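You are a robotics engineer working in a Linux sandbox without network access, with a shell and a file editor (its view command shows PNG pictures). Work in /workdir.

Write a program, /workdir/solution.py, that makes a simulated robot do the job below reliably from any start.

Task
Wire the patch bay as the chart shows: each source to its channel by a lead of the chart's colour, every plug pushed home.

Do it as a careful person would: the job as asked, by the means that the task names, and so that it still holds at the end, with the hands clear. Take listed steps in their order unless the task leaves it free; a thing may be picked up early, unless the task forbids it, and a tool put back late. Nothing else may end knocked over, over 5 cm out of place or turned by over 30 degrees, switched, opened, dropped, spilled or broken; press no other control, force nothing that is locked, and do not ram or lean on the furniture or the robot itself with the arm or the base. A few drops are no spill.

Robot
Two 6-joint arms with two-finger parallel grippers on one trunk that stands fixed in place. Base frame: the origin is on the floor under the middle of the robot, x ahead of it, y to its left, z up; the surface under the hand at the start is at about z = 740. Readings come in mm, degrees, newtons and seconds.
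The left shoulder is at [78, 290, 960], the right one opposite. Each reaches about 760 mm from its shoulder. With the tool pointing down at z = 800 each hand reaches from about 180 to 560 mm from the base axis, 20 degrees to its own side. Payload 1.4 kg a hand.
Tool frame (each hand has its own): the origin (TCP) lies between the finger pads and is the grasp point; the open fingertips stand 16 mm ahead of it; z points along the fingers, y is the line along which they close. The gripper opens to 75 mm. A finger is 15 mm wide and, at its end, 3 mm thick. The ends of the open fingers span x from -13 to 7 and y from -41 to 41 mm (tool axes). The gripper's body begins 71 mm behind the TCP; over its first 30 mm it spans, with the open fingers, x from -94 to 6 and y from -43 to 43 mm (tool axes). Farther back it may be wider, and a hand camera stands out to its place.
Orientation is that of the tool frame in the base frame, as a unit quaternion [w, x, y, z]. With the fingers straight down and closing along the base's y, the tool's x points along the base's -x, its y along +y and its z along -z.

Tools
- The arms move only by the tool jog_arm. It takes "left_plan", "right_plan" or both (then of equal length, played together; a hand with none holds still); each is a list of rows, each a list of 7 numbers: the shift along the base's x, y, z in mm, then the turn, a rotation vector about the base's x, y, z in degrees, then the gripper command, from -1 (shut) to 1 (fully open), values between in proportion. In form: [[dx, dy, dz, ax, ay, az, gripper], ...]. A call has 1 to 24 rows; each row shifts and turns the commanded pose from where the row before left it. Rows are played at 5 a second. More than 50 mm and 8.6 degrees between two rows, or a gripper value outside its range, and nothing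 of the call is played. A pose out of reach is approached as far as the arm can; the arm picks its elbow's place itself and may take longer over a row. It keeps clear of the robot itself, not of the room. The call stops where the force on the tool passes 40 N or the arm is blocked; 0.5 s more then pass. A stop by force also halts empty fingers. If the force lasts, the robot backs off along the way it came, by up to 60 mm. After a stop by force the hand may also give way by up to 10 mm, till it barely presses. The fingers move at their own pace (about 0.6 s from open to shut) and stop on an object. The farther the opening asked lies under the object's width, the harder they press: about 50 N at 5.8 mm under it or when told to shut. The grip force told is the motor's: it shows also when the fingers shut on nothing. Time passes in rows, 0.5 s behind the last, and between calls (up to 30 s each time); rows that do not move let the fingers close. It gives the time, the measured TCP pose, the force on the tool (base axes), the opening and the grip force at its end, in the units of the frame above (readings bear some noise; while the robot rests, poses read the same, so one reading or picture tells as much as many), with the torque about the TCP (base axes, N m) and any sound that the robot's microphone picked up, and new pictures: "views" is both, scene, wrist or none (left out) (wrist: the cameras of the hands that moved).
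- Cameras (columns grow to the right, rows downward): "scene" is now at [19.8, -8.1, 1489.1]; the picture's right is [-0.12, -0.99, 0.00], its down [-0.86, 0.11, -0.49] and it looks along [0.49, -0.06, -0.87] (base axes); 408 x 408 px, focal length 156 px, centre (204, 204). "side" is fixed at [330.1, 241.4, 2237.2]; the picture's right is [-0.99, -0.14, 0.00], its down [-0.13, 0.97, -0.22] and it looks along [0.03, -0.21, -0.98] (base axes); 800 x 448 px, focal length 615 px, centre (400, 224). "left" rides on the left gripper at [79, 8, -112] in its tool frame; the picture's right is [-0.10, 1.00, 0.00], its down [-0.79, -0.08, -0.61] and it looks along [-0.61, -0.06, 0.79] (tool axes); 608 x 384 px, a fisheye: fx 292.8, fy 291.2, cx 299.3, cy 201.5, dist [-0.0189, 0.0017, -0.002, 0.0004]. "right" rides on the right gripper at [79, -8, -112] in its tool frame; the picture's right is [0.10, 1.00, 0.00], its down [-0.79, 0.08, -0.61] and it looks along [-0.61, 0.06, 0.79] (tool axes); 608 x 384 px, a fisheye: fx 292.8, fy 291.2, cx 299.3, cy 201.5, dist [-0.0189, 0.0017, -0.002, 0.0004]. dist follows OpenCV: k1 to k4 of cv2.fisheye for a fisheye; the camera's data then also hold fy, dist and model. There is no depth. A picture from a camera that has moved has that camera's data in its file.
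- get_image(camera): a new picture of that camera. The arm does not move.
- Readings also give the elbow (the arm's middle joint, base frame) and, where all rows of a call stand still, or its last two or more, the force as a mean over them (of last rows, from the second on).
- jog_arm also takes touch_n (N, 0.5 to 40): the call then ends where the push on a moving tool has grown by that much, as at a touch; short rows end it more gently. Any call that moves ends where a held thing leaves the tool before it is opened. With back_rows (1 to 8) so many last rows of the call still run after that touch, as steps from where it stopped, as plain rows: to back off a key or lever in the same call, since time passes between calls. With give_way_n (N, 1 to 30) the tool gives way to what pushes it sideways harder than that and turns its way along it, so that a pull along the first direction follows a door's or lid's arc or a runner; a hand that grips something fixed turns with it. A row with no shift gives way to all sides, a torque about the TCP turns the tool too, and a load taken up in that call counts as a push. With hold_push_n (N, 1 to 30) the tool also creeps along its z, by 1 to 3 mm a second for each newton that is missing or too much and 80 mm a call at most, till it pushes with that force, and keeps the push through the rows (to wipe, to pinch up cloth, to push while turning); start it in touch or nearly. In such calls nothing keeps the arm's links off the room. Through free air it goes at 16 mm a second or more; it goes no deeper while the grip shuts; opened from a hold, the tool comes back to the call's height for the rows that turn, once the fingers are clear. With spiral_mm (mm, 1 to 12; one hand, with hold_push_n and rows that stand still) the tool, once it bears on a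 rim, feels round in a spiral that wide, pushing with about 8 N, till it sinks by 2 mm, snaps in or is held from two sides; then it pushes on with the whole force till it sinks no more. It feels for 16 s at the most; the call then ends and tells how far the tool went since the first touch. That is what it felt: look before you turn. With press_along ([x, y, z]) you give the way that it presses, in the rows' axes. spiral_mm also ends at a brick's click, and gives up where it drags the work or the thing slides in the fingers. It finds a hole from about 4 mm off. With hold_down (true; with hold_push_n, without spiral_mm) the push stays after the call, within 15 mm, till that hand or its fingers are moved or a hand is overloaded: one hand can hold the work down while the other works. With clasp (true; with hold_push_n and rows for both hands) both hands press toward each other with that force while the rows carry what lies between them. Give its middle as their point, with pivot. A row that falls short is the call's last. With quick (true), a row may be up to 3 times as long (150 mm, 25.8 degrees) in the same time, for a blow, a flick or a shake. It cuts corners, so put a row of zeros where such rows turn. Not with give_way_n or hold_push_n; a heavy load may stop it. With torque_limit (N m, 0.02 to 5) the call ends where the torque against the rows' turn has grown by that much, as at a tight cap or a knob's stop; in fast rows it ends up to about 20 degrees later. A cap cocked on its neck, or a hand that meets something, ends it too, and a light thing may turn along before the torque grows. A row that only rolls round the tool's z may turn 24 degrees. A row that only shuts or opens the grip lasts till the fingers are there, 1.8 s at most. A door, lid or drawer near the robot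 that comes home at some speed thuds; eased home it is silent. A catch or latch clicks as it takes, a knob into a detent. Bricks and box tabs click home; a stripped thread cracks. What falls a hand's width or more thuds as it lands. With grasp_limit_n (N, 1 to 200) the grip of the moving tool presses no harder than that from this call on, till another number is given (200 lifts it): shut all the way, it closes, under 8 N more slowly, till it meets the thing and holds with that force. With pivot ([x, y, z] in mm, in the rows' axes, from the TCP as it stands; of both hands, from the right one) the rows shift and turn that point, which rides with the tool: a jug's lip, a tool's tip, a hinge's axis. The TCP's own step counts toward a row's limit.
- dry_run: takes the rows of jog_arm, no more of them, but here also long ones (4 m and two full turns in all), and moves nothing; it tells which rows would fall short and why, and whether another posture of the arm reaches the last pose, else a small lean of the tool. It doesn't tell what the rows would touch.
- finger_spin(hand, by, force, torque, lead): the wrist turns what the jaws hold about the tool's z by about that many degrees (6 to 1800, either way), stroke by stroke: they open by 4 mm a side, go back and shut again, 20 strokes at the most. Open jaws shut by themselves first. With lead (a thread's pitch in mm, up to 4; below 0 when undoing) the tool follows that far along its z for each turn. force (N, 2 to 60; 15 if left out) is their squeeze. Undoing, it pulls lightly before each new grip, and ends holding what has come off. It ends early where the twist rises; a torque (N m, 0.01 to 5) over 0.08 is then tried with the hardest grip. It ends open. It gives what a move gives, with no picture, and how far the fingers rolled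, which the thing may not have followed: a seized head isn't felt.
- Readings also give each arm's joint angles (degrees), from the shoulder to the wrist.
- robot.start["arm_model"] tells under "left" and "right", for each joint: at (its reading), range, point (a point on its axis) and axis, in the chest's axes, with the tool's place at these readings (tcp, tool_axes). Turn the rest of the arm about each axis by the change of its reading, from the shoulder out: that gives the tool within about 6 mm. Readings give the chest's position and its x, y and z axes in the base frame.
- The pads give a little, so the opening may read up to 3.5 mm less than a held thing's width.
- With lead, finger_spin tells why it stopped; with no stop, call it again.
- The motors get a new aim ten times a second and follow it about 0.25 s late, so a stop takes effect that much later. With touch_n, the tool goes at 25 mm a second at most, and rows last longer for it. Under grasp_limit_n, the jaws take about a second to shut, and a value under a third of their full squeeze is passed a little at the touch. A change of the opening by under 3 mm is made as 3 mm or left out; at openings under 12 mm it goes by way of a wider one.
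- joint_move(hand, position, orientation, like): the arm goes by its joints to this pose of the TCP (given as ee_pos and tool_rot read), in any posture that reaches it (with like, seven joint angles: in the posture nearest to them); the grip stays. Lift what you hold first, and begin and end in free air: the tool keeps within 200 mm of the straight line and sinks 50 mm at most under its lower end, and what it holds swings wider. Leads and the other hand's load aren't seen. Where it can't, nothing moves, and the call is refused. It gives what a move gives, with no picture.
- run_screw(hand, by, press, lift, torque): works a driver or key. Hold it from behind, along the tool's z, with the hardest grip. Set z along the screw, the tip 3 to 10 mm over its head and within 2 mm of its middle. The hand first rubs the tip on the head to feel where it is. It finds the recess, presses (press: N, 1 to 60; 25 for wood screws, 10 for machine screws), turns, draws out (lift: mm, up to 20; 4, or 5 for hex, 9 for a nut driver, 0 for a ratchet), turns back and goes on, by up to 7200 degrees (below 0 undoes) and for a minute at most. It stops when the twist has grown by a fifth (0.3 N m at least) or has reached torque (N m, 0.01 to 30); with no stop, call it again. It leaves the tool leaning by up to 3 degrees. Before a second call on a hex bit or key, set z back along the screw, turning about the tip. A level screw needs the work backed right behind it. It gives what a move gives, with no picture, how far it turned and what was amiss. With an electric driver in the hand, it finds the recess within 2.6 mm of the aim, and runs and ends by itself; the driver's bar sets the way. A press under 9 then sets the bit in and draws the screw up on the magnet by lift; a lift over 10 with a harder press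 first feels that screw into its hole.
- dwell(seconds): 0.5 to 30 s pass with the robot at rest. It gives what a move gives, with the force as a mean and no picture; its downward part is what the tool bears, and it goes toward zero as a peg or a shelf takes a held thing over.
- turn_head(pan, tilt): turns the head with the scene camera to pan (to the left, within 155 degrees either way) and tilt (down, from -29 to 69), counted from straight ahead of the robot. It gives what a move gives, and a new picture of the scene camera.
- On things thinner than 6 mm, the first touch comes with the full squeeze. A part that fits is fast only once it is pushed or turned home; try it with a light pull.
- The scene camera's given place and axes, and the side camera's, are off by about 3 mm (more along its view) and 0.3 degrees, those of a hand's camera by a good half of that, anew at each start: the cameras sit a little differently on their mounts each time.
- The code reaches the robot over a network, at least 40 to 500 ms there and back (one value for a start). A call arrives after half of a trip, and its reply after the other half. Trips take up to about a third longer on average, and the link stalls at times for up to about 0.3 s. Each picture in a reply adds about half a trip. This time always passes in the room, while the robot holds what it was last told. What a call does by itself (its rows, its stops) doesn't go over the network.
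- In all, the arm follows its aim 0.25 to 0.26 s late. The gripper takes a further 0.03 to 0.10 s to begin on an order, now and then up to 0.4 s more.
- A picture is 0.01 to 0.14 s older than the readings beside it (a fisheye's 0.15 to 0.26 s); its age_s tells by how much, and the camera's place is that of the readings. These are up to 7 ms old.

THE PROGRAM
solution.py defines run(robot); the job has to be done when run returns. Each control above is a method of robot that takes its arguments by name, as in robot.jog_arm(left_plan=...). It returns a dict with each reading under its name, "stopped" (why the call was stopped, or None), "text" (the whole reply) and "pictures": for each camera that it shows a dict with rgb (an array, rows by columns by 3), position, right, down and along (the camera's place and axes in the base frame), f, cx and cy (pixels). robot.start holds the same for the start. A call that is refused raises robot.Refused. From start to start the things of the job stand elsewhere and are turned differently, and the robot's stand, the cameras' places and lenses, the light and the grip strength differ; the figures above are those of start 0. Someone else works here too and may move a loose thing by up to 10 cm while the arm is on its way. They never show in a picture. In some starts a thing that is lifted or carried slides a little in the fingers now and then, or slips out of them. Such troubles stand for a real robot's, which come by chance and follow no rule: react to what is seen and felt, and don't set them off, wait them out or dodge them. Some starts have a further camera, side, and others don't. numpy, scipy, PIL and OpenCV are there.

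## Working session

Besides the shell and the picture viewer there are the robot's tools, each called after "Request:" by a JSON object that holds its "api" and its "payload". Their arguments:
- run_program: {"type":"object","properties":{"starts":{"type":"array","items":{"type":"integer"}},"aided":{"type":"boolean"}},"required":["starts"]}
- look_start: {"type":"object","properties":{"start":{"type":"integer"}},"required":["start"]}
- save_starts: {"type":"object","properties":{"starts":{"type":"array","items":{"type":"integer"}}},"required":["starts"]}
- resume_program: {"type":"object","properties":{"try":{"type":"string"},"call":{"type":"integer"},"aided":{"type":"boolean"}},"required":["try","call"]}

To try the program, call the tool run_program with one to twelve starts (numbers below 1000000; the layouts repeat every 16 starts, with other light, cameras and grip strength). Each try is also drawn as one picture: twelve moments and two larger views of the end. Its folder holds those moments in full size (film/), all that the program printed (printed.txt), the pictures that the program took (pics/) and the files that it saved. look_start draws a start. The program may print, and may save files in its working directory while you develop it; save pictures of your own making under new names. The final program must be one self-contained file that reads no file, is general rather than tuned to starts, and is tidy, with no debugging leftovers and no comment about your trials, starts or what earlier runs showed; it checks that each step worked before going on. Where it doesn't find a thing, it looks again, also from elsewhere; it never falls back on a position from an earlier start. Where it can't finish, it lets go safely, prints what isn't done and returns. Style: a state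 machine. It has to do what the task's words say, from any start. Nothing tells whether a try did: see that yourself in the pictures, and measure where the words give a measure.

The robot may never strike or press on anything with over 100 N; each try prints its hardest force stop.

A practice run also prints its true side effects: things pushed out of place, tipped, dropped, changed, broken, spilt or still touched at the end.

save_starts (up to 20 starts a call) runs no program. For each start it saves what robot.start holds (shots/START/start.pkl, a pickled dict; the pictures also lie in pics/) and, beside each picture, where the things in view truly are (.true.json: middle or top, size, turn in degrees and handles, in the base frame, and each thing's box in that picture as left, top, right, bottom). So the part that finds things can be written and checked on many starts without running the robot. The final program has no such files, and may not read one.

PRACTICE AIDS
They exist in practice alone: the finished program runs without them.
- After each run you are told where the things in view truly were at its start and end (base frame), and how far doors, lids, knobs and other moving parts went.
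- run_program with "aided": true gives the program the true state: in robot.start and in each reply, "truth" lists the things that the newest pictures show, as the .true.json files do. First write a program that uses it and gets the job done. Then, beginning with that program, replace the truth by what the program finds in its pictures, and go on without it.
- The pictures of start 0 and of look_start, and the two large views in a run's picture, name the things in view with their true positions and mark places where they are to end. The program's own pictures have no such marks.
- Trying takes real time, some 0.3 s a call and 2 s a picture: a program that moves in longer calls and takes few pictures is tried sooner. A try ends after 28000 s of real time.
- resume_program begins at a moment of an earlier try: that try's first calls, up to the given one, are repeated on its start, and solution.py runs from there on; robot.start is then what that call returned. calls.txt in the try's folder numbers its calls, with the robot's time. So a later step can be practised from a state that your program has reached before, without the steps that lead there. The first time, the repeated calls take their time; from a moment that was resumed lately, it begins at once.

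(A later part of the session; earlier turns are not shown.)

```bash
cd /workdir && cat src/b_arm.py
```

```text
# ---------------------------------------------------------------------------
# Arms
# ---------------------------------------------------------------------------

class Setback(Exception):
    """A step did not work; the job looks again and plans anew."""


class Chain:
    """An arm's kinematics, from the model that the robot gives."""

    USED = [0, 1, 3, 4, 5, 6]       # of the seven angles in a reading, one never moves

    def __init__(self, start, hand):
        model = start["arm_model"][hand]
        chest = Frame(start["chest position"], np.array(start["chest axes"], float).T)
        self.zero = np.array(model["at"], float)[self.USED]
        self.low, self.high = np.array(model["range"], float)[self.USED].T
        self.points = chest(model["point"])[self.USED]
        self.hinges = unit(np.array(model["axis"], float)[self.USED] @ chest.axes.T)
        u, _, v = np.linalg.svd(chest.axes @ np.array(model["tool_axes"], float).T)
        self.tool = Frame(chest(model["tcp"]), u @ v)

    def links(self, joints):
        """The tool's pose, and each joint's point and axis."""
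        rotation, shift = np.eye(3), np.zeros(3)
        points, hinges = np.empty((6, 3)), np.empty((6, 3))
        for i in range(6):
            points[i], hinges[i] = rotation @ self.points[i] + shift, rotation @ self.hinges[i]
            step = turn(hinges[i] * (joints[i] - self.zero[i]))
            rotation, shift = step @ rotation, step @ (shift - points[i]) + points[i]
        return Frame(shift, rotation) @ self.tool, points, hinges

    def pose(self, joints):
        return self.links(joints)[0]

    def jacobian(self, joints, point=None):
        """Shift of a point on the tool (mm) and turn of the tool (degrees) per degree of each joint."""
        tool, points, hinges = self.links(joints)
        lever = (tool.origin if point is None else point) - points
        return np.vstack([np.radians(np.cross(hinges, lever).T), hinges.T])

    def solve(self, pose):
        """Joint angles, elbow up, for a tool pose; None if it is too far. Limits are not checked.

        The first joint swings the arm's plane, the next three bend in it, and the last two meet
        in the wrist, so the angles follow in closed form.
        """
        def swing(hinge, a, b):
            return np.degrees(np.arctan2(hinge @ np.cross(a, b), a @ b - (a @ hinge) * (b @ hinge)))

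        p, h, change = self.points, self.hinges, pose @ self.tool.inverse
        wrist = p[5] + h[5] * ((p[4] - p[5]) @ h[5])
        goal = change(wrist)
        first = swing(h[0], wrist - p[0], goal - p[0])
        back = turn(-first * h[0])
        rotation, goal = back @ change.axes, back @ (goal - p[0]) + p[0]
        last = rotation @ h[5]
        if abs(last @ h[1]) > 0.9995:
            return None
        sideways = unit(np.cross(last, h[1])) * np.sign(np.cross(h[5], h[1]) @ h[4])
        pitch = swing(h[1], h[4], sideways)
        level = turn(pitch * h[1])
        fifth = swing(h[4], h[5], level.T @ last)
        sixth = swing(h[5], h[4], (level @ turn(fifth * h[4])).T @ rotation @ h[4])
        upper, fore, reach = (v - h[1] * (v @ h[1]) for v in (
            p[2] - p[1], p[3] - p[2], goal - level @ (wrist - p[3]) - p[1]))
        cosine = (reach @ reach - upper @ upper - fore @ fore) / (2 * np.linalg.norm(upper) * np.linalg.norm(fore))
        if abs(cosine) > 1:
            return None
        bend = swing(h[1], upper, fore)
        third = np.sign(bend) * np.degrees(np.arccos(cosine)) - bend
        second = swing(h[1], upper + turn(third * h[1]) @ fore, reach)
        senses = np.sign(h[1:4] @ h[1])
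        return wrap(self.zero + [first, *(senses * [second, third, pitch - second - third]), fifth, sixth])

    def polish(self, joints, pose):
        """Joint angles that meet a pose exactly, from angles that nearly do."""
        for _ in range(2):
            tool = self.pose(joints)
            error = np.concatenate([pose.origin - tool.origin, turn_vector(pose.axes @ tool.axes.T)])
            joints = joints + np.linalg.lstsq(self.jacobian(joints), error, rcond=1e-4)[0]
        return joints


def gap(a, b):
    """Distance (mm) and angle (degrees) between two poses."""
    return np.linalg.norm(b.origin - a.origin), np.linalg.norm(turn_vector(b.axes @ a.axes.T))


class Arm:
    """One soft arm, steered in joint angles so that friction, backlash and give can be made up for."""

    STIFFNESS = np.array([80.0, 80.0, 80.0, 10.0, 10.0, 10.0])      # N m per radian
    FRICTION = np.array([0.48, 1.1, 0.88, 0.8, 0.64, 0.54])         # degrees that a moving joint lags
    BACKLASH = np.array([0.15, 0.1, 0.05, 0.55, 0.6, 1.4])          # degrees that a link trails its motor
    MARGINS = np.array([4.0, 4.0, 18.0, 4.0, 6.0, 4.0])             # degrees kept from the joints' limits
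    MOST_LAG = (186.0, 37.0)                                        # more counts as a blocked arm

    def __init__(self, robot, hand):
        self.robot, self.hand, self.side = robot, hand, 1 if hand == "left" else -1
        self.chain = Chain(robot.start, hand)
        self.offsets = np.zeros(6)
        self.lags = np.array([-self.FRICTION, self.FRICTION])
        self.aim = self.reading = self.chain.polish(self.chain.zero, self.read_pose(robot.start))
        self.sense = np.zeros(6)
        self.opening = self.width = robot.start[hand + "_grip_width"]
        self.mount = None
        self.view = None

    # -- where the arm is

    def read_pose(self, reply):
        w, x, y, z = reply[self.hand + "_tool_rot"]
        return Frame(reply[self.hand + "_ee_pos"], Rotation.from_quat([x, y, z, w]).as_matrix())

    @property
    def joints(self):
        """The best guess of the true joint angles."""
        return self.reading + self.offsets - self.BACKLASH * np.tanh((self.aim - self.reading) / 0.3)

    @property
    def pose(self):
        return self.chain.pose(self.joints)

    def solve(self, pose, spare=0.0):
        """True joint angles for a pose, or None if it lies beyond the arm."""
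        joints = self.chain.solve(pose)
        if joints is None:
            return None
        room = np.minimum(joints - self.offsets - self.chain.low, self.chain.high - joints + self.offsets)
        return self.chain.polish(joints, pose) if np.all(room > self.MARGINS + spare) else None

    def way(self, direction):
        """Degrees of each joint per mm of straight travel."""
        return np.linalg.solve(self.chain.jacobian(self.joints), np.concatenate([unit(direction), np.zeros(3)]))

    # -- talking to the robot

    def take(self, reply):
        read = self.read_pose(reply)
        self.reading = self.chain.polish(np.array(reply[self.hand + "_joint angles"], float)[Chain.USED], read)
        self.width = reply[self.hand + "_grip_width"]
        if reply["stopped"]:
            self.aim = self.reading
        picture = reply["pictures"].get(self.hand)
        if picture is not None:
            if self.mount is None:
                u, _, v = np.linalg.svd(np.array([picture[k] for k in ("right", "down", "along")], float).T)
                self.mount = read.inverse @ Frame(picture["position"], u @ v)
            self.view = View(picture, self.pose @ self.mount)
            self.view.mask_hand(self.mount, self.width)

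    def play(self, aims, rest=1, look=False, opening=None):
        """Send the motors through these aims, one a row, and wait `rest` rows."""
        if opening is not None:
            self.opening = opening
        grip = float(np.clip(self.opening / 37.5 - 1, -1, 1))
        rows, here = [], self.chain.pose(self.aim)
        for aim in aims:
            distance, angle = gap(here, self.chain.pose(aim))
            for share in np.linspace(0, 1, int(max(distance / 44, angle / 7.5)) + 2)[1:]:
                there = self.chain.pose(self.aim + share * (aim - self.aim))
                rows.append([*map(float, there.origin - here.origin),
                             *map(float, turn_vector(there.axes @ here.axes.T)), grip])
                here = there
            self.aim = aim
        rows += [[0.0] * 6 + [grip]] * (rest + look)
        calls = -(-len(rows) // 24)
        for call in range(calls):
            options = {"views": "wrist"} if look and call == calls - 1 else {}
            part = rows[call * len(rows) // calls:(call + 1) * len(rows) // calls]
            reply = self.robot.jog_arm(**{self.hand + "_plan": part}, **options)
            self.take(reply)
            if reply["stopped"]:
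                raise Setback(f"the {self.hand} arm: {reply['stopped']}")

    def look(self):
        self.play([], rest=0, look=True)
        return self.view

    def grip(self, opening, look=False):
        self.play([], rest=4, look=look, opening=opening)

    # -- moving

    def paced(self, path, speed):
        """Joint angles along a path, one set a row, easing in and out."""
        poses = [self.chain.pose(joints) for joints in path]
        costs = [max(distance / speed, angle / min(7.0, speed / 4), np.abs(b - a).max() / 9)
                 for (distance, angle), a, b in zip(map(gap, poses, poses[1:]), path, path[1:])]
        marks = np.concatenate([[0], np.cumsum(costs)])
        count = int(np.ceil(marks[-1])) + 2
        paces = np.minimum(np.minimum(np.arange(1, count + 1) / 2, (np.arange(count, 0, -1) / 3) ** 1.5), 1)
        stations = np.cumsum(paces) / paces.sum() * marks[-1]
        return np.array([np.interp(stations, marks, column) for column in np.transpose(path)]).T

    def aims_for(self, targets):
        """Motor aims that bring the links to these true angles against friction and backlash."""
        aims, here = [], self.joints
        for target in targets:
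            moving = np.abs(target - here) > 0.04
            self.sense = np.where(moving, np.sign(target - here), self.sense)
            here = np.where(moving, target, here)
            lag = np.where(self.sense > 0, self.lags[1], self.lags[0]) * np.abs(self.sense)
            aims.append(target - self.offsets + self.sense * self.BACKLASH + lag)
        return aims

    def line(self, start, end):
        """Joint angles along a straight line, leaving out what is beyond reach on the way."""
        first, last = angles_of(start.axes), angles_of(end.axes)
        count = int(max(np.linalg.norm(end.origin - start.origin) / 25, np.abs(last - first).max() / 8)) + 1
        poses = [Frame(start.origin + share * (end.origin - start.origin), attitude(*(first + share * (last - first))))
                 for share in np.linspace(0, 1, count + 1)[1:]]
        return [joints for joints in map(self.solve, poses) if joints is not None]

    def move(self, *poses, speed=40.0, **options):
        """Go in straight lines through poses; only the last one has to be within reach."""
        if self.solve(poses[-1]) is None:
            raise Setback(f"the {self.hand} arm can't reach {np.round(poses[-1].origin)}")
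        path = [self.joints]
        for start, end in zip((self.pose,) + poses, poses):
            path += self.line(start, end)
        self.play(self.aims_for(self.paced(path, speed)), **options)

    def settle(self, pose, direction, run=8.0, **options):
        """Come to a pose exactly, by a run-up in which every joint already turns as it will next."""
        target = self.solve(pose, spare=-2.5)
        if target is None:
            raise Setback(f"the {self.hand} arm can't reach {np.round(pose.origin)}")
        way = np.linalg.solve(self.chain.jacobian(target), np.concatenate([unit(direction), np.zeros(3)]))
        sense = np.where(way < 0, -1.0, 1.0)
        back = target - run * way - sense * (0.1 + 0.3 * self.FRICTION + 0.3 * self.BACKLASH)
        there = list(self.paced([self.joints, back], 25.0)[1:])
        ahead = [back + share * (target - back) for share in (0.0, 0.35, 0.65, 0.85, 0.95, 1.0)]
        self.play(self.aims_for(there + ahead), **options)
        lag = self.aim - self.reading
        fair = np.abs(lag - sense * self.FRICTION) < 1.2 * self.FRICTION
        self.lags[(sense[fair] > 0).astype(int), np.flatnonzero(fair)] = lag[fair]

    def press(self, force, point, advance=0.0, rows=4, **options):
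        """Bear with a pure force on a point of the tool, expecting it to yield by `advance` mm."""
        way = self.way(force)
        give = np.degrees(np.degrees(self.chain.jacobian(self.joints, point)[:3]).T @ force / 1000 / self.STIFFNESS)
        give += advance * way + np.where(way > 0, self.lags[1], self.lags[0]) * min(advance, 1.0)
        here = self.chain.pose(self.reading)
        for _ in range(40):
            aim = self.reading + give
            if (np.all(np.array(gap(here, self.chain.pose(aim))) < self.MOST_LAG)
                    and np.all((aim > self.chain.low + 1) & (aim < self.chain.high - 1))):
                break
            give *= 0.97
        self.play(np.linspace(self.aim, self.reading + give, rows + 1)[1:], **options)

    def relax(self, **options):
        """Stop bearing on anything."""
        for rows in (5, 1):
            self.play(np.linspace(self.aim, self.reading, rows + 1)[1:], **(options if rows == 1 else {"rest": 0}))
```

```bash
cd /workdir && cat src/c_plug.py src/d_bay.py
```

```text
# ---------------------------------------------------------------------------
# Plugs: outline fit
# ---------------------------------------------------------------------------

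def outline(eye, centre, axis, ends, radii, count):
    """Closed outline, as seen from eye, of cones given by arrays of centres and axes.

    Gives the points and, for each, how far round it lies from the side facing the eye.
    """
    offset = eye - centre
    level = np.sum(offset * axis, -1, keepdims=True)
    across = offset - level * axis
    distance = np.maximum(np.linalg.norm(across, axis=-1, keepdims=True), radii[0] + 0.5)
    near = unit(across)
    side = np.cross(axis, near)
    limb = np.arccos(np.mean(radii) / distance)
    arc = np.linspace(1, -1, count + 2)[1:-1]
    run = np.linspace(0, 1, count)
    rear = np.where(level < ends[0], np.pi - arc * (np.pi - limb), arc * limb)
    front = np.where(level > ends[1], np.pi + arc * (np.pi - limb), -arc * limb)
    angle = np.concatenate([rear, -limb + 0 * run, front, limb + 0 * run], -1)
    share = np.concatenate([0 * run, run, 0 * run + 1, run[::-1]])
    station = ends[0] + share * (ends[1] - ends[0])
    radius = radii[0] + share * (radii[1] - radii[0])
    spokes = np.cos(angle)[..., None] * near[..., None, :] + np.sin(angle)[..., None] * side[..., None, :]
    return centre[..., None, :] + station[:, None] * axis[..., None, :] + radius[:, None] * spokes, angle


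def outward(uv):
    """Outward normals of closed pixel outlines."""
    tangent = np.roll(uv, -1, -2) - np.roll(uv, 1, -2)
    normal = unit(np.stack([tangent[..., 1], -tangent[..., 0]], -1))
    sense = np.sum(normal * (uv - uv.mean(-2, keepdims=True)), (-1, -2), keepdims=True)
    return normal * np.sign(sense)


def plug_edges(view, centre, axis, count):
    """Pixels, normals and weights of the outlines of a plug's body and of its black boot."""
    body, angle = outline(view.camera.origin, centre, axis, (-PLUG_HALF, PLUG_HALF), (PLUG_RADIUS,) * 2, count)
    boot, _ = outline(view.camera.origin, centre, axis, (-PLUG_HALF - BOOT_LENGTH, -PLUG_HALF),
                      BOOT_RADII[::-1], count // 2)
    body, boot = view.project(body), view.project(boot)
    behind = np.sum((view.camera.origin - centre) * axis, -1, keepdims=True) < 0
    body_weight = 1.0 * (np.cos(angle) > -0.7)
    boot_weight = behind * np.repeat([0.0, 0.7, 1.0, 0.7], count // 2)
    return (np.concatenate([body, boot], -2), np.concatenate([outward(body), outward(boot)], -2),
            np.concatenate([body_weight, boot_weight], -1))


def edge_strength(view, colour, uv, normal, count, reach):
    """How well the picture steps at these outline pixels from plug to surroundings."""
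    inner, outer = uv - reach * normal, uv + reach * normal
    tint = sample(view.layer(colour), inner) - sample(view.layer(colour), outer)
    if "root" not in view.layers:
        view.layers["root"] = np.sqrt(cv2.GaussianBlur(view.rgb.astype(np.float32), (0, 0), 0.6) + 4)
    step = (sample(view.layers["root"], outer) - sample(view.layers["root"], inner)) / 8
    body = np.linalg.norm(step, axis=-1) * np.clip(0.25 + 5 * tint, 0, 1)
    boot = np.maximum(step.sum(-1), 0) / np.sqrt(3)
    return np.where(np.arange(uv.shape[-2]) < 4 * count, body, boot)


class Plug:
    """A plug's body centre and the direction of its pin."""

    def __init__(self, colour, centre, axis, quality=0.0):
        self.colour, self.centre, self.axis, self.quality = colour, np.array(centre, float), unit(axis), quality

    @property
    def tip(self):
        return self.centre + (PLUG_HALF + PIN_LENGTH) * self.axis

    @property
    def yaw(self):
        return yaw_of(self.axis)

    def moved(self, frame):
        return Plug(self.colour, frame(self.centre), frame.axes @ self.axis, self.quality)


def fit_plug(view, guess, across, spread, search=None):
    """Fit a plug's outline to the picture.

    The five unknowns are shifts along the axis, along `across` and square to both (mm), and
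    swings of the axis toward those two (degrees). `spread` is how far each may plausibly be
    from the guess; `search` gives, for each, the values to try first.
    """
    colour = guess.colour
    side = unit(across - np.dot(across, guess.axis) * guess.axis)
    frame = np.array([guess.axis, side, np.cross(guess.axis, side)])
    spread = np.array(spread, float)

    def pose(x):
        return guess.centre + x[..., :3] @ frame, unit(guess.axis + np.radians(x[..., 3:]) @ frame[1:])

    def refine(x):
        count, quality = 14, 0.0
        for reach in (3.0, 2.0, 1.5, 1.5, 1.25):
            uv, normal, weight = plug_edges(view, *pose(x + np.vstack([np.zeros(5), 0.1 * np.eye(5)])), count)
            slope = (np.sum((uv[1:] - uv[0]) * normal[0], -1) / 0.1).T
            offsets = np.arange(-reach, reach + 0.01, 0.25)
            strength = edge_strength(view, colour, uv[0] + offsets[:, None, None] * normal[0], normal[0], count, 1.0)
            peak = strength.max(0)
            crest = np.maximum(strength - 0.75 * peak, 0) + 1e-9
            error = offsets @ crest / crest.sum(0)
            usable = weight[0] * view.shows(uv[0])
            trust = usable * np.minimum(peak / 0.2, 1) / (1 + (error / (0.5 * reach)) ** 2) / 0.5 ** 2
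            hessian = slope.T @ (slope * trust[:, None]) + np.diag(spread ** -2)
            x = x + np.linalg.solve(hessian, slope.T @ (trust * error) - x / spread ** 2)
            quality = np.sum(usable * np.minimum(peak / 0.15, 1) * np.exp(-error ** 2)) / weight[0].sum()
        return quality - 0.005 * np.sum((x / spread) ** 2), quality, x

    starts = np.zeros((1, 5))
    if search is not None:
        trials = np.array(list(itertools.product(*search)), float)
        uv, normal, weight = plug_edges(view, *pose(trials), 6)
        strength = np.sqrt(edge_strength(view, colour, uv, normal, 6, 2.0))
        score = np.sum(weight * strength, -1) / weight.sum(-1) - 0.003 * np.sum((trials / spread) ** 2, -1)
        starts = trials[np.argsort(-score)[:3]]
    _, quality, best = max(map(refine, starts), key=lambda result: result[0])
    return Plug(colour, *pose(best), quality)


# ---------------------------------------------------------------------------
# The patch bay
# ---------------------------------------------------------------------------

class Panel:
    """The look of the bay's front, by which the bay's pose is found in a picture.

    At first it is a drawing of the jacks; later it is put together from pictures, so that the
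    labels serve as well when the jacks are filled.
    """

    LEFT, TOP = 212, 98             # bay coordinates of the first pixel; a pixel is 1 mm
    SHAPE = (92, 425)

    def __init__(self):
        points = self.grid(0, 0)
        distance = np.linalg.norm(points[:, :, None] - JACKS, axis=-1).min(-1)
        self.texture = np.clip((distance - JACK_RING_RADIUS) / 2 + 0.5, 0, 1).astype(np.float32)
        self.patches = [(int(self.TOP - z) - 11, int(self.LEFT - y) - 13, 23, 27) for _, y, z in JACKS]

    def grid(self, rows, columns, step=1):
        """Bay coordinates of the texture's pixels and of so many more all round."""
        y, z = np.meshgrid(self.LEFT - np.arange(-columns, self.SHAPE[1] + columns, step),
                           self.TOP - np.arange(-rows, self.SHAPE[0] + rows, step))
        return np.stack([0.0 * y, y, z], -1)

    def learn(self, sightings):
        """Make the texture from views and the bay's pose in each, preferring the closest."""
        total, weights = 0.0, 1e-12
        for view, bay in sightings:
            points = bay(self.grid(0, 0))
            uv, ray = view.project(points), points - view.camera.origin
            weight = view.clear(uv) * (100 * (ray @ bay.axes[:, 0]) / np.sum(ray * ray, -1)) ** 6
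            shade = sample(view.layer("grey"), uv)
            total, weights = total + weight * shade / np.median(shade[weight > 0]), weights + weight
        self.texture = (total / weights).astype(np.float32)
        self.patches = self.patches[:len(JACKS)] + [
            (row, int(self.LEFT - y) + start, 13, 21)
            for y in JACKS[:COLUMNS, 1] for row in (3, 77) for start in (-20, 0)]

    def search(self, view, guess, depths, yaws, rolls, reach):
        """Coarse poses of the bay, best first, within reach (up and sideways, mm) of those tried."""
        def detail(image):
            image = np.log(np.maximum(image, 0) + 0.15 * np.median(image) + 1e-3)
            return np.clip(cv2.GaussianBlur(image, (0, 0), 1.2) - cv2.GaussianBlur(image, (0, 0), 4), -0.3, 0.3)

        template, points, found = detail(self.texture[::3, ::3].copy()), self.grid(*reach, step=3), []
        for depth, yaw, roll in itertools.product(depths, yaws, rolls):
            bay = guess.nudged(depth * guess.axes[:, 0], guess.axes @ [roll, 0, yaw])
            image = detail(sample(view.layer("grey"), view.project(bay(points))))
            _, score, _, (column, row) = cv2.minMaxLoc(cv2.matchTemplate(image, template, cv2.TM_CCOEFF_NORMED))
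            found.append((score, bay.nudged(bay.axes @ [0, reach[1] - 3 * column, reach[0] - 3 * row])))
        return [bay for _, bay in sorted(found, key=lambda item: -item[0])]

    def matches(self, view, bay, reach):
        """The patches' middles in the bay's frame, the pixels where they show, and their numbers."""
        uv = view.project(bay(self.grid(reach, reach)))
        image, clear = sample(view.layer("grey"), uv), view.clear(uv)
        points, seen, numbers = [], [], []
        for number, (row, column, height, width) in enumerate(self.patches):
            score = cv2.matchTemplate(image[row:row + height + 2 * reach, column:column + width + 2 * reach],
                                      self.texture[row:row + height, column:column + width], cv2.TM_CCOEFF_NORMED)
            _, best, _, (x, y) = cv2.minMaxLoc(score)
            if best < 0.8 or min(x, y) == 0 or max(x, y) == 2 * reach:
                continue
            if not clear[row + y:row + y + height, column + x:column + x + width].all():
                continue
            fine = [(a - c) / min(2 * (a - 2 * b + c), -1e-6) for a, b, c in (score[y, x - 1:x + 2], score[y - 1:y + 2, x])]
            point = np.array([0.0, self.LEFT - column - (width - 1) / 2, self.TOP - row - (height - 1) / 2])
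            points.append(point)
            seen.append(point - [0, x + fine[0] - reach, y + fine[1] - reach])
            numbers.append(number)
        return np.reshape(points, (-1, 3)), view.project(bay(np.reshape(seen, (-1, 3)))), np.array(numbers, int)

    def fit(self, view, guess):
        """The bay's pose near a guess, and the numbers of the patches that agree with it."""
        bay, agreeing = guess, np.zeros(0, int)
        for reach, scale in ((9, 2.0), (5, 0.7), (3, 0.35)):
            points, uv, numbers = self.matches(view, bay, reach)
            if len(points) < 5:
                return guess, np.zeros(0, int)
            for widening in (4, 2, 1, 1):
                steps = [bay.nudged(x[:3], x[3:]) for x in np.vstack([np.zeros(6), 0.05 * np.eye(6)])]
                pixels = np.array([view.project(step(points)) for step in steps])
                error, slope = uv - pixels[0], (pixels[1:] - pixels[0]).reshape(6, -1).T / 0.05
                trust = np.repeat(1 / (1 + np.sum(error ** 2, -1) / (scale * widening) ** 2), 2) / 0.3 ** 2
                drift = np.concatenate([guess.origin - bay.origin, turn_vector(guess.axes @ bay.axes.T)])
                prior = np.repeat([15.0, 2.0], 3) ** -2
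                x = np.linalg.solve(slope.T @ (slope * trust[:, None]) + np.diag(prior),
                                    slope.T @ (trust * error.ravel()) + prior * drift)
                bay = bay.nudged(x[:3], x[3:])
            agreeing = numbers[np.linalg.norm(uv - view.project(bay(points)), axis=-1) < 0.9]
        return bay, agreeing

    def best_fit(self, view, guesses):
        return max((self.fit(view, guess) for guess in guesses), key=lambda result: len(result[1]))


def upright(bay):
    """The nearest pose in which the bay stands on the table."""
    middle = bay([0, 0, 60])
    return Frame([middle[0], middle[1], TABLE_Z], turn([0, 0, yaw_of(bay.axes[:, 1]) - 90]))


def calibrate(arms, sightings, bay):
    """Set the arms' joint offsets so that all sightings (arm, joints, bay seen from the tool) agree.

    Gives the bay's pose and how far the sightings still differ, in mm.
    """
    def unpack(x):
        return bay.nudged([x[0], x[1], 0], [0, 0, x[2]]), dict(zip(arms, x[3:].reshape(-1, 6)))

    def residuals(x):
        true, offsets = unpack(x)
        rows = [x[3:] / 2.0]
        for arm, joints, seen in sightings:
            error = true.inverse @ arm.chain.pose(joints + offsets[arm]) @ seen
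            rows += [error([0, 0, 50]) / 3 - [0, 0, 50 / 3], turn_vector(error.axes) / 0.6]
        return np.concatenate(rows)

    result = least_squares(residuals, np.zeros(3 + 6 * len(arms)), loss="soft_l1", f_scale=2.0)
    bay, offsets = unpack(result.x)
    for arm in arms:
        arm.offsets = offsets[arm]
    misses = result.fun[6 * len(arms):].reshape(-1, 6)[:, :3] * 3
    return bay, np.linalg.norm(misses, axis=1)
```

```bash
cd /workdir && cat src/h_cell.py work/dev.py work/mk.py work/dbg.py work/e8.py work/pics.py
```

```text
# ---------------------------------------------------------------------------
# The work place: both arms, and what they have seen of it
# ---------------------------------------------------------------------------

class Cell:
    """Moves the arms about without hitting anything and keeps track of the bay."""

    SAFE_Z = TABLE_Z + 165.0
    # Camera places in the bay's frame, where along the front each looks, and the hand's roll.
    BAY_VIEWS = {
        "right": (((-200, -130, 165), -110, 0), ((-230, -270, 220), -40, 12), ((-250, 40, 300), -70, -12),
                  ((-200, 90, 165), 100, 0)),
        "left": (((-230, 320, 220), 80, -12), ((-260, 390, 180), 60, 8), ((-250, 210, 300), 130, 12),
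                 ((-200, 150, 165), 110, 0))}

    def __init__(self, robot):
        self.left, self.right = Arm(robot, "left"), Arm(robot, "right")
        self.arms = (self.right, self.left)
        self.panel = Panel()
        self.bay = Frame([480.0, -100.0, TABLE_Z], np.eye(3))
        self.aside = set()

    def other(self, arm):
        return self.left if arm is self.right else self.right

    def travel(self, arm, pose, height=SAFE_Z, alone=True, **options):
        """Go to a pose over the top of things, and round the front of the chart."""
        if alone:
            self.step_aside(self.other(arm))
        self.aside.discard(arm.hand)

        def exit_from(end):
            x, y, z = end.origin
            limit = self.bay([-40, 0, 0])[0]
            return [Frame([stop, y, max(z, height)], end.axes) for stop in ([x, limit] if x > limit else [x])]

        near = np.linalg.norm((pose.origin - arm.pose.origin)[:2]) < 60
        stops = exit_from(arm.pose)[:1] + exit_from(pose)[:1] if near else exit_from(arm.pose) + exit_from(pose)[::-1]
        arm.move(*stops, pose, **options)

    def step_aside(self, arm):
        if arm.hand not in self.aside:
            self.travel(arm, Frame([290, arm.side * 500, 1020], attitude(arm.side * 20, 0)), alone=False, rest=0)
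            self.aside.add(arm.hand)

    @staticmethod
    def gaze(camera, target, roll=0.0):
        """A tool pose that puts the camera at a place and shows the target just clear of the fingertips."""
        ray = np.asarray(target, float) - camera
        axes = attitude(yaw_of(ray), np.degrees(np.arctan2(np.hypot(*ray[:2]), -ray[2])) - 17.0, roll)
        return Frame(camera - axes @ [79.0, 0.0, -112.0], axes)

    def look_from(self, arm, pose):
        """A picture from a pose, with the fingers shut; None if the pose is out of reach."""
        if arm.solve(pose) is None:
            return None
        self.travel(arm, pose, look=True, opening=1.0)
        return arm.view

    def find_bay(self):
        """Look for the bay's front from several places until both its ends show."""
        for arm, y, z in ((self.right, -130, 980), (self.right, -250, 1020), (self.left, 60, 1000), (self.right, -60, 900)):
            view = self.look_from(arm, self.gaze(np.array([215.0, y, z]), [480, y, TABLE_Z + 40]))
            if view is None:
                continue
            guesses = self.panel.search(view, Frame([480, y, TABLE_Z], np.eye(3)), range(-120, 121, 15),
                                        range(-20, 21, 5), (-5, -2.5, 0, 2.5, 5), (42, 240))
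            bay, agreeing = self.panel.best_fit(view, guesses[:6])
            columns = np.round([patch[1] / JACK_PITCH - 0.5 for patch in self.panel.patches])[agreeing]
            if len(agreeing) >= 12 and columns.min() <= 0 and columns.max() >= COLUMNS - 1:
                self.bay = upright(bay)
                return
        raise Setback("the patch bay wasn't found")

    def calibrate(self):
        """Look at the bay from many poses, to learn its front and the arms' true joint angles."""
        sightings, views = [], []
        for arm in self.arms:
            for camera, along, roll in self.BAY_VIEWS[arm.hand]:
                view = self.look_from(arm, self.gaze(self.bay(camera), self.bay([0, along, 50]), roll))
                if view is None:
                    continue
                guesses = self.panel.search(view, self.bay, range(-30, 31, 15), (-6, -3, 0, 3, 6), (-4, -2, 0, 2, 4), (42, 60))
                bay, agreeing = self.panel.best_fit(view, guesses[:4])
                if len(agreeing) >= 8:
                    sightings.append((arm, arm.joints - arm.offsets, arm.pose.inverse @ bay))
                    views.append((view, bay))
        if min(sum(sighting[0] is arm for sighting in sightings) for arm in self.arms) < 2:
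            raise Setback("the bay's front showed in too few pictures")
        self.bay, misses = calibrate(self.arms, sightings, self.bay)
        if np.median(misses) > 8 or np.sum(misses > 20) > 1:
            raise Setback("the pictures of the bay disagree")
        self.panel.learn([pair for pair, miss in zip(views, misses) if miss < 20])
        return misses

    def chart_views(self):
        for arm, camera in ((self.right, (-170, -20, 400)), (self.right, (-130, -110, 370)), (self.left, (-150, 190, 400))):
            view = self.look_from(arm, self.gaze(self.bay(camera), self.bay([200, 0, 260])))
            if view is not None:
                yield view

    def overhead(self, arm, x, y, tilt):
        """A picture of the table from high above a point."""
        for height in (350, 310, 270):
            axes = attitude(0, tilt)
            view = self.look_from(arm, Frame([x, y, TABLE_Z + height] - axes @ [79.0, 0.0, -112.0], axes))
            if view is not None:
                return view
        return None

# ===== development harness =====
import pickle,time,sys,types,base64,zlib,traceback,builtins
np.set_printoptions(precision=1,suppress=True,linewidth=220)
_F=open('out.txt','w'); LOG=[]; CALL=[0]; NOW=[0.0]; _LF=open('log.pkl','wb')
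def say(*a): _F.write('[%d %.0fs] '%(CALL[0],NOW[0])+' '.join(map(str,a))+'\n'); _F.flush()
def print(*a): say('PRINT',*a); builtins.print(*a)
_m=types.ModuleType('sol'); sys.modules['sol']=_m
def _pack(v):
    d=dict(v.__dict__); d['rgb']=cv2.imencode('.jpg',v.rgb,[cv2.IMWRITE_JPEG_QUALITY,97,cv2.IMWRITE_JPEG_SAMPLING_FACTOR,cv2.IMWRITE_JPEG_SAMPLING_FACTOR_444])[1].tobytes()
    d['layers']={'clear':cv2.imencode('.png',v.layers['clear'].astype(np.uint8))[1].tobytes()}; return d
def _unpack(v,d):
    v.__dict__.update(d); v.rgb=cv2.imdecode(np.frombuffer(d['rgb'],np.uint8),1); v.layers={'clear':cv2.imdecode(np.frombuffer(d['layers']['clear'],np.uint8),0).astype(np.float32)}
View.__getstate__=_pack; View.__setstate__=_unpack
Arm.__getstate__=lambda s:{k:v for k,v in s.__dict__.items() if k!='robot'}
for _k,_v in list(globals().items()):
    if isinstance(_v,type) and _v.__module__==__name__: _v.__module__='sol'; setattr(_m,_k,_v)
def record(kind,**k): pickle.dump(dict(k,kind=kind,call=CALL[0],t=NOW[0]),_LF); _LF.flush()
_take=Arm.take
def take(s,reply):
    aim=s.aim; _take(s,reply); CALL[0]+=1; NOW[0]=reply['t']
    who=[f.name for f in traceback.extract_stack()[:-1] if f.name not in ('play','run','<module>','take','wrapped')][-4:]
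    F=reply.get(s.hand+'_mean force',reply[s.hand+'_wrist_force'])
    extra=[l for l in reply['text'].split('\n') if l.split(':')[0] not in reply or 'sound' in l]
    pic=s.hand in reply['pictures']
    say(' ',s.hand[0],'/'.join(who),s.pose.origin,angles_of(s.pose.axes),'lag',aim-s.reading,'F',F,'w',s.width,'PIC'*pic,reply['stopped'] or '',extra or '')
    record('call',hand=s.hand,who=who,aim=aim,reading=s.reading,pose=s.pose,F=F,width=s.width,view=s.view if pic else None,mount=s.mount)
Arm.take=take
def snapshot(obj): record('state',blob=zlib.compress(pickle.dumps(obj)))
import sys,pickle,glob,base64
s=''.join(open(f).read() for f in sorted(glob.glob('/workdir/src/[a-y]_*.py')))
s+=open('/workdir/work/dev.py').read()
for f in sys.argv[1:]:
    if ':' in f:
        run,call=f.split(':'); exec(open('/workdir/work/dbg.py').read().replace('src=','_src=').replace('compile(src','compile(_src'))
        r=[r for r in load(run) if r['kind']=='state' and r['call']<=int(call)][-1]; print('resume at call',r['call'])
        s+='\nRESUME=%r\nCALL[0]=%d\n'%(base64.b64encode(r['blob']),r['call'])
    else: s+=open(f).read()
open('/workdir/solution.py','w').write(s)
import sys,pickle,glob,time,types,zlib,os
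src=''.join(open(f).read() for f in sorted(glob.glob('/workdir/src/[a-y]_*.py')))
exec(compile(src,'sol','exec'))
np.set_printoptions(precision=2,suppress=True,linewidth=200)
_m=types.ModuleType('sol'); sys.modules['sol']=_m; _m.__dict__.update(globals())
def _unpack(v,d):
    v.__dict__.update(d); v.rgb=cv2.imdecode(np.frombuffer(d['rgb'],np.uint8),1); v.layers={'clear':cv2.imdecode(np.frombuffer(d['layers']['clear'],np.uint8),0).astype(np.float32)}
View.__setstate__=_unpack
def load(run,calls=None):
    d=run if '/' in run else glob.glob(f'/workdir/runs/{run}*')[0]; f=open(d+'/log.pkl','rb')
    while True:
        try: r=pickle.load(f)
        except Exception: return
        if calls is None or r['call'] in calls: yield r
def state(run,call=10**9): return pickle.loads(zlib.decompress([r['blob'] for r in load(run) if r['kind']=='state' and r['call']<=call][-1]))
def qmat(q): return Rotation.from_quat([q[1],q[2],q[3],q[0]]).as_matrix()
def draw(view,plug,size=50,k=5,label=None):
    uv,n,w=plug_edges(view,plug.centre,plug.axis,14); c=np.round(view.project(plug.centre)).astype(int)
    big=cv2.copyMakeBorder(view.rgb,200,200,200,200,0); c=np.clip(c,-100,[700,480])
    im=cv2.resize(big[200+c[1]-size:200+c[1]+size,200+c[0]-size:200+c[0]+size],None,fx=k,fy=k,interpolation=cv2.INTER_CUBIC)
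    im=(255*(im/255.)**0.7).astype(np.uint8)
    pin,_=outline(view.camera.origin,plug.centre,plug.axis,(17,47),(3.2,3.2),6)
    for p,ww in list(zip(uv,w))+[(p,-1) for p in view.project(pin)]:
        if ww: cv2.circle(im,tuple(np.round((p-c+size+0.5)*k-0.5).astype(int).tolist()),1,(0,255,0) if ww>0 else (255,0,255),-1)
    im=im[::-1,::-1].copy()
    if label: cv2.putText(im,label,(3,14),0,0.5,(0,255,255),1)
    return im
def upright_pic(view,label='',k=1.0):
    im=cv2.resize(view.rgb[::-1,::-1],None,fx=k,fy=k,interpolation=cv2.INTER_AREA if k<1 else cv2.INTER_CUBIC); cv2.putText(im,str(label),(3,16),0,0.55,(0,255,255),2); return im
def sheet(ims,cols,name='/workdir/work/m.png'):
    ims=list(ims)
    while len(ims)%cols: ims.append(np.zeros_like(ims[0]))
    cv2.imwrite(name,np.vstack([np.hstack(ims[i:i+cols]) for i in range(0,len(ims),cols)])[...,::-1])
def run(robot):
    c=Cell(robot); c.find_bay(); say('bay',c.bay.origin,yaw_of(c.bay.axes[:,0]))
    m=c.calibrate(); say('cal',c.bay.origin,yaw_of(c.bay.axes[:,0]),m,c.right.offsets,c.left.offsets)
    fx,cy=c.bay.origin[:2]; V=[]
    for x,y,t in ((350,max(cy+100,0),-15),(350,cy+340,-15),(430,cy+390,12)): V.append(c.overhead(c.left,x,y,t))
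    C=[v for v,_ in zip(c.chart_views(),range(2))]
    for x,y,t in ((350,cy-60,-15),(350,cy-300,-15),(430,cy-360,12)): V.append(c.overhead(c.right,x,y,t))
    record('survey',views=V,chart=C); snapshot(c)
exec(open('/workdir/work/dbg.py').read())
# run cols scale calls...
C=set()
for a in sys.argv[4:]: C|=set(range(int(a.split('-')[0]),int(a.split('-')[-1])+1))
sheet([upright_pic(r['view'],'%d %s %s'%(r['call'],r['hand'][0],r['who'][-2:][0]),float(sys.argv[3])) for r in load(sys.argv[1],C) if r['kind']=='call' and r['view'] is not None],int(sys.argv[2]))
```

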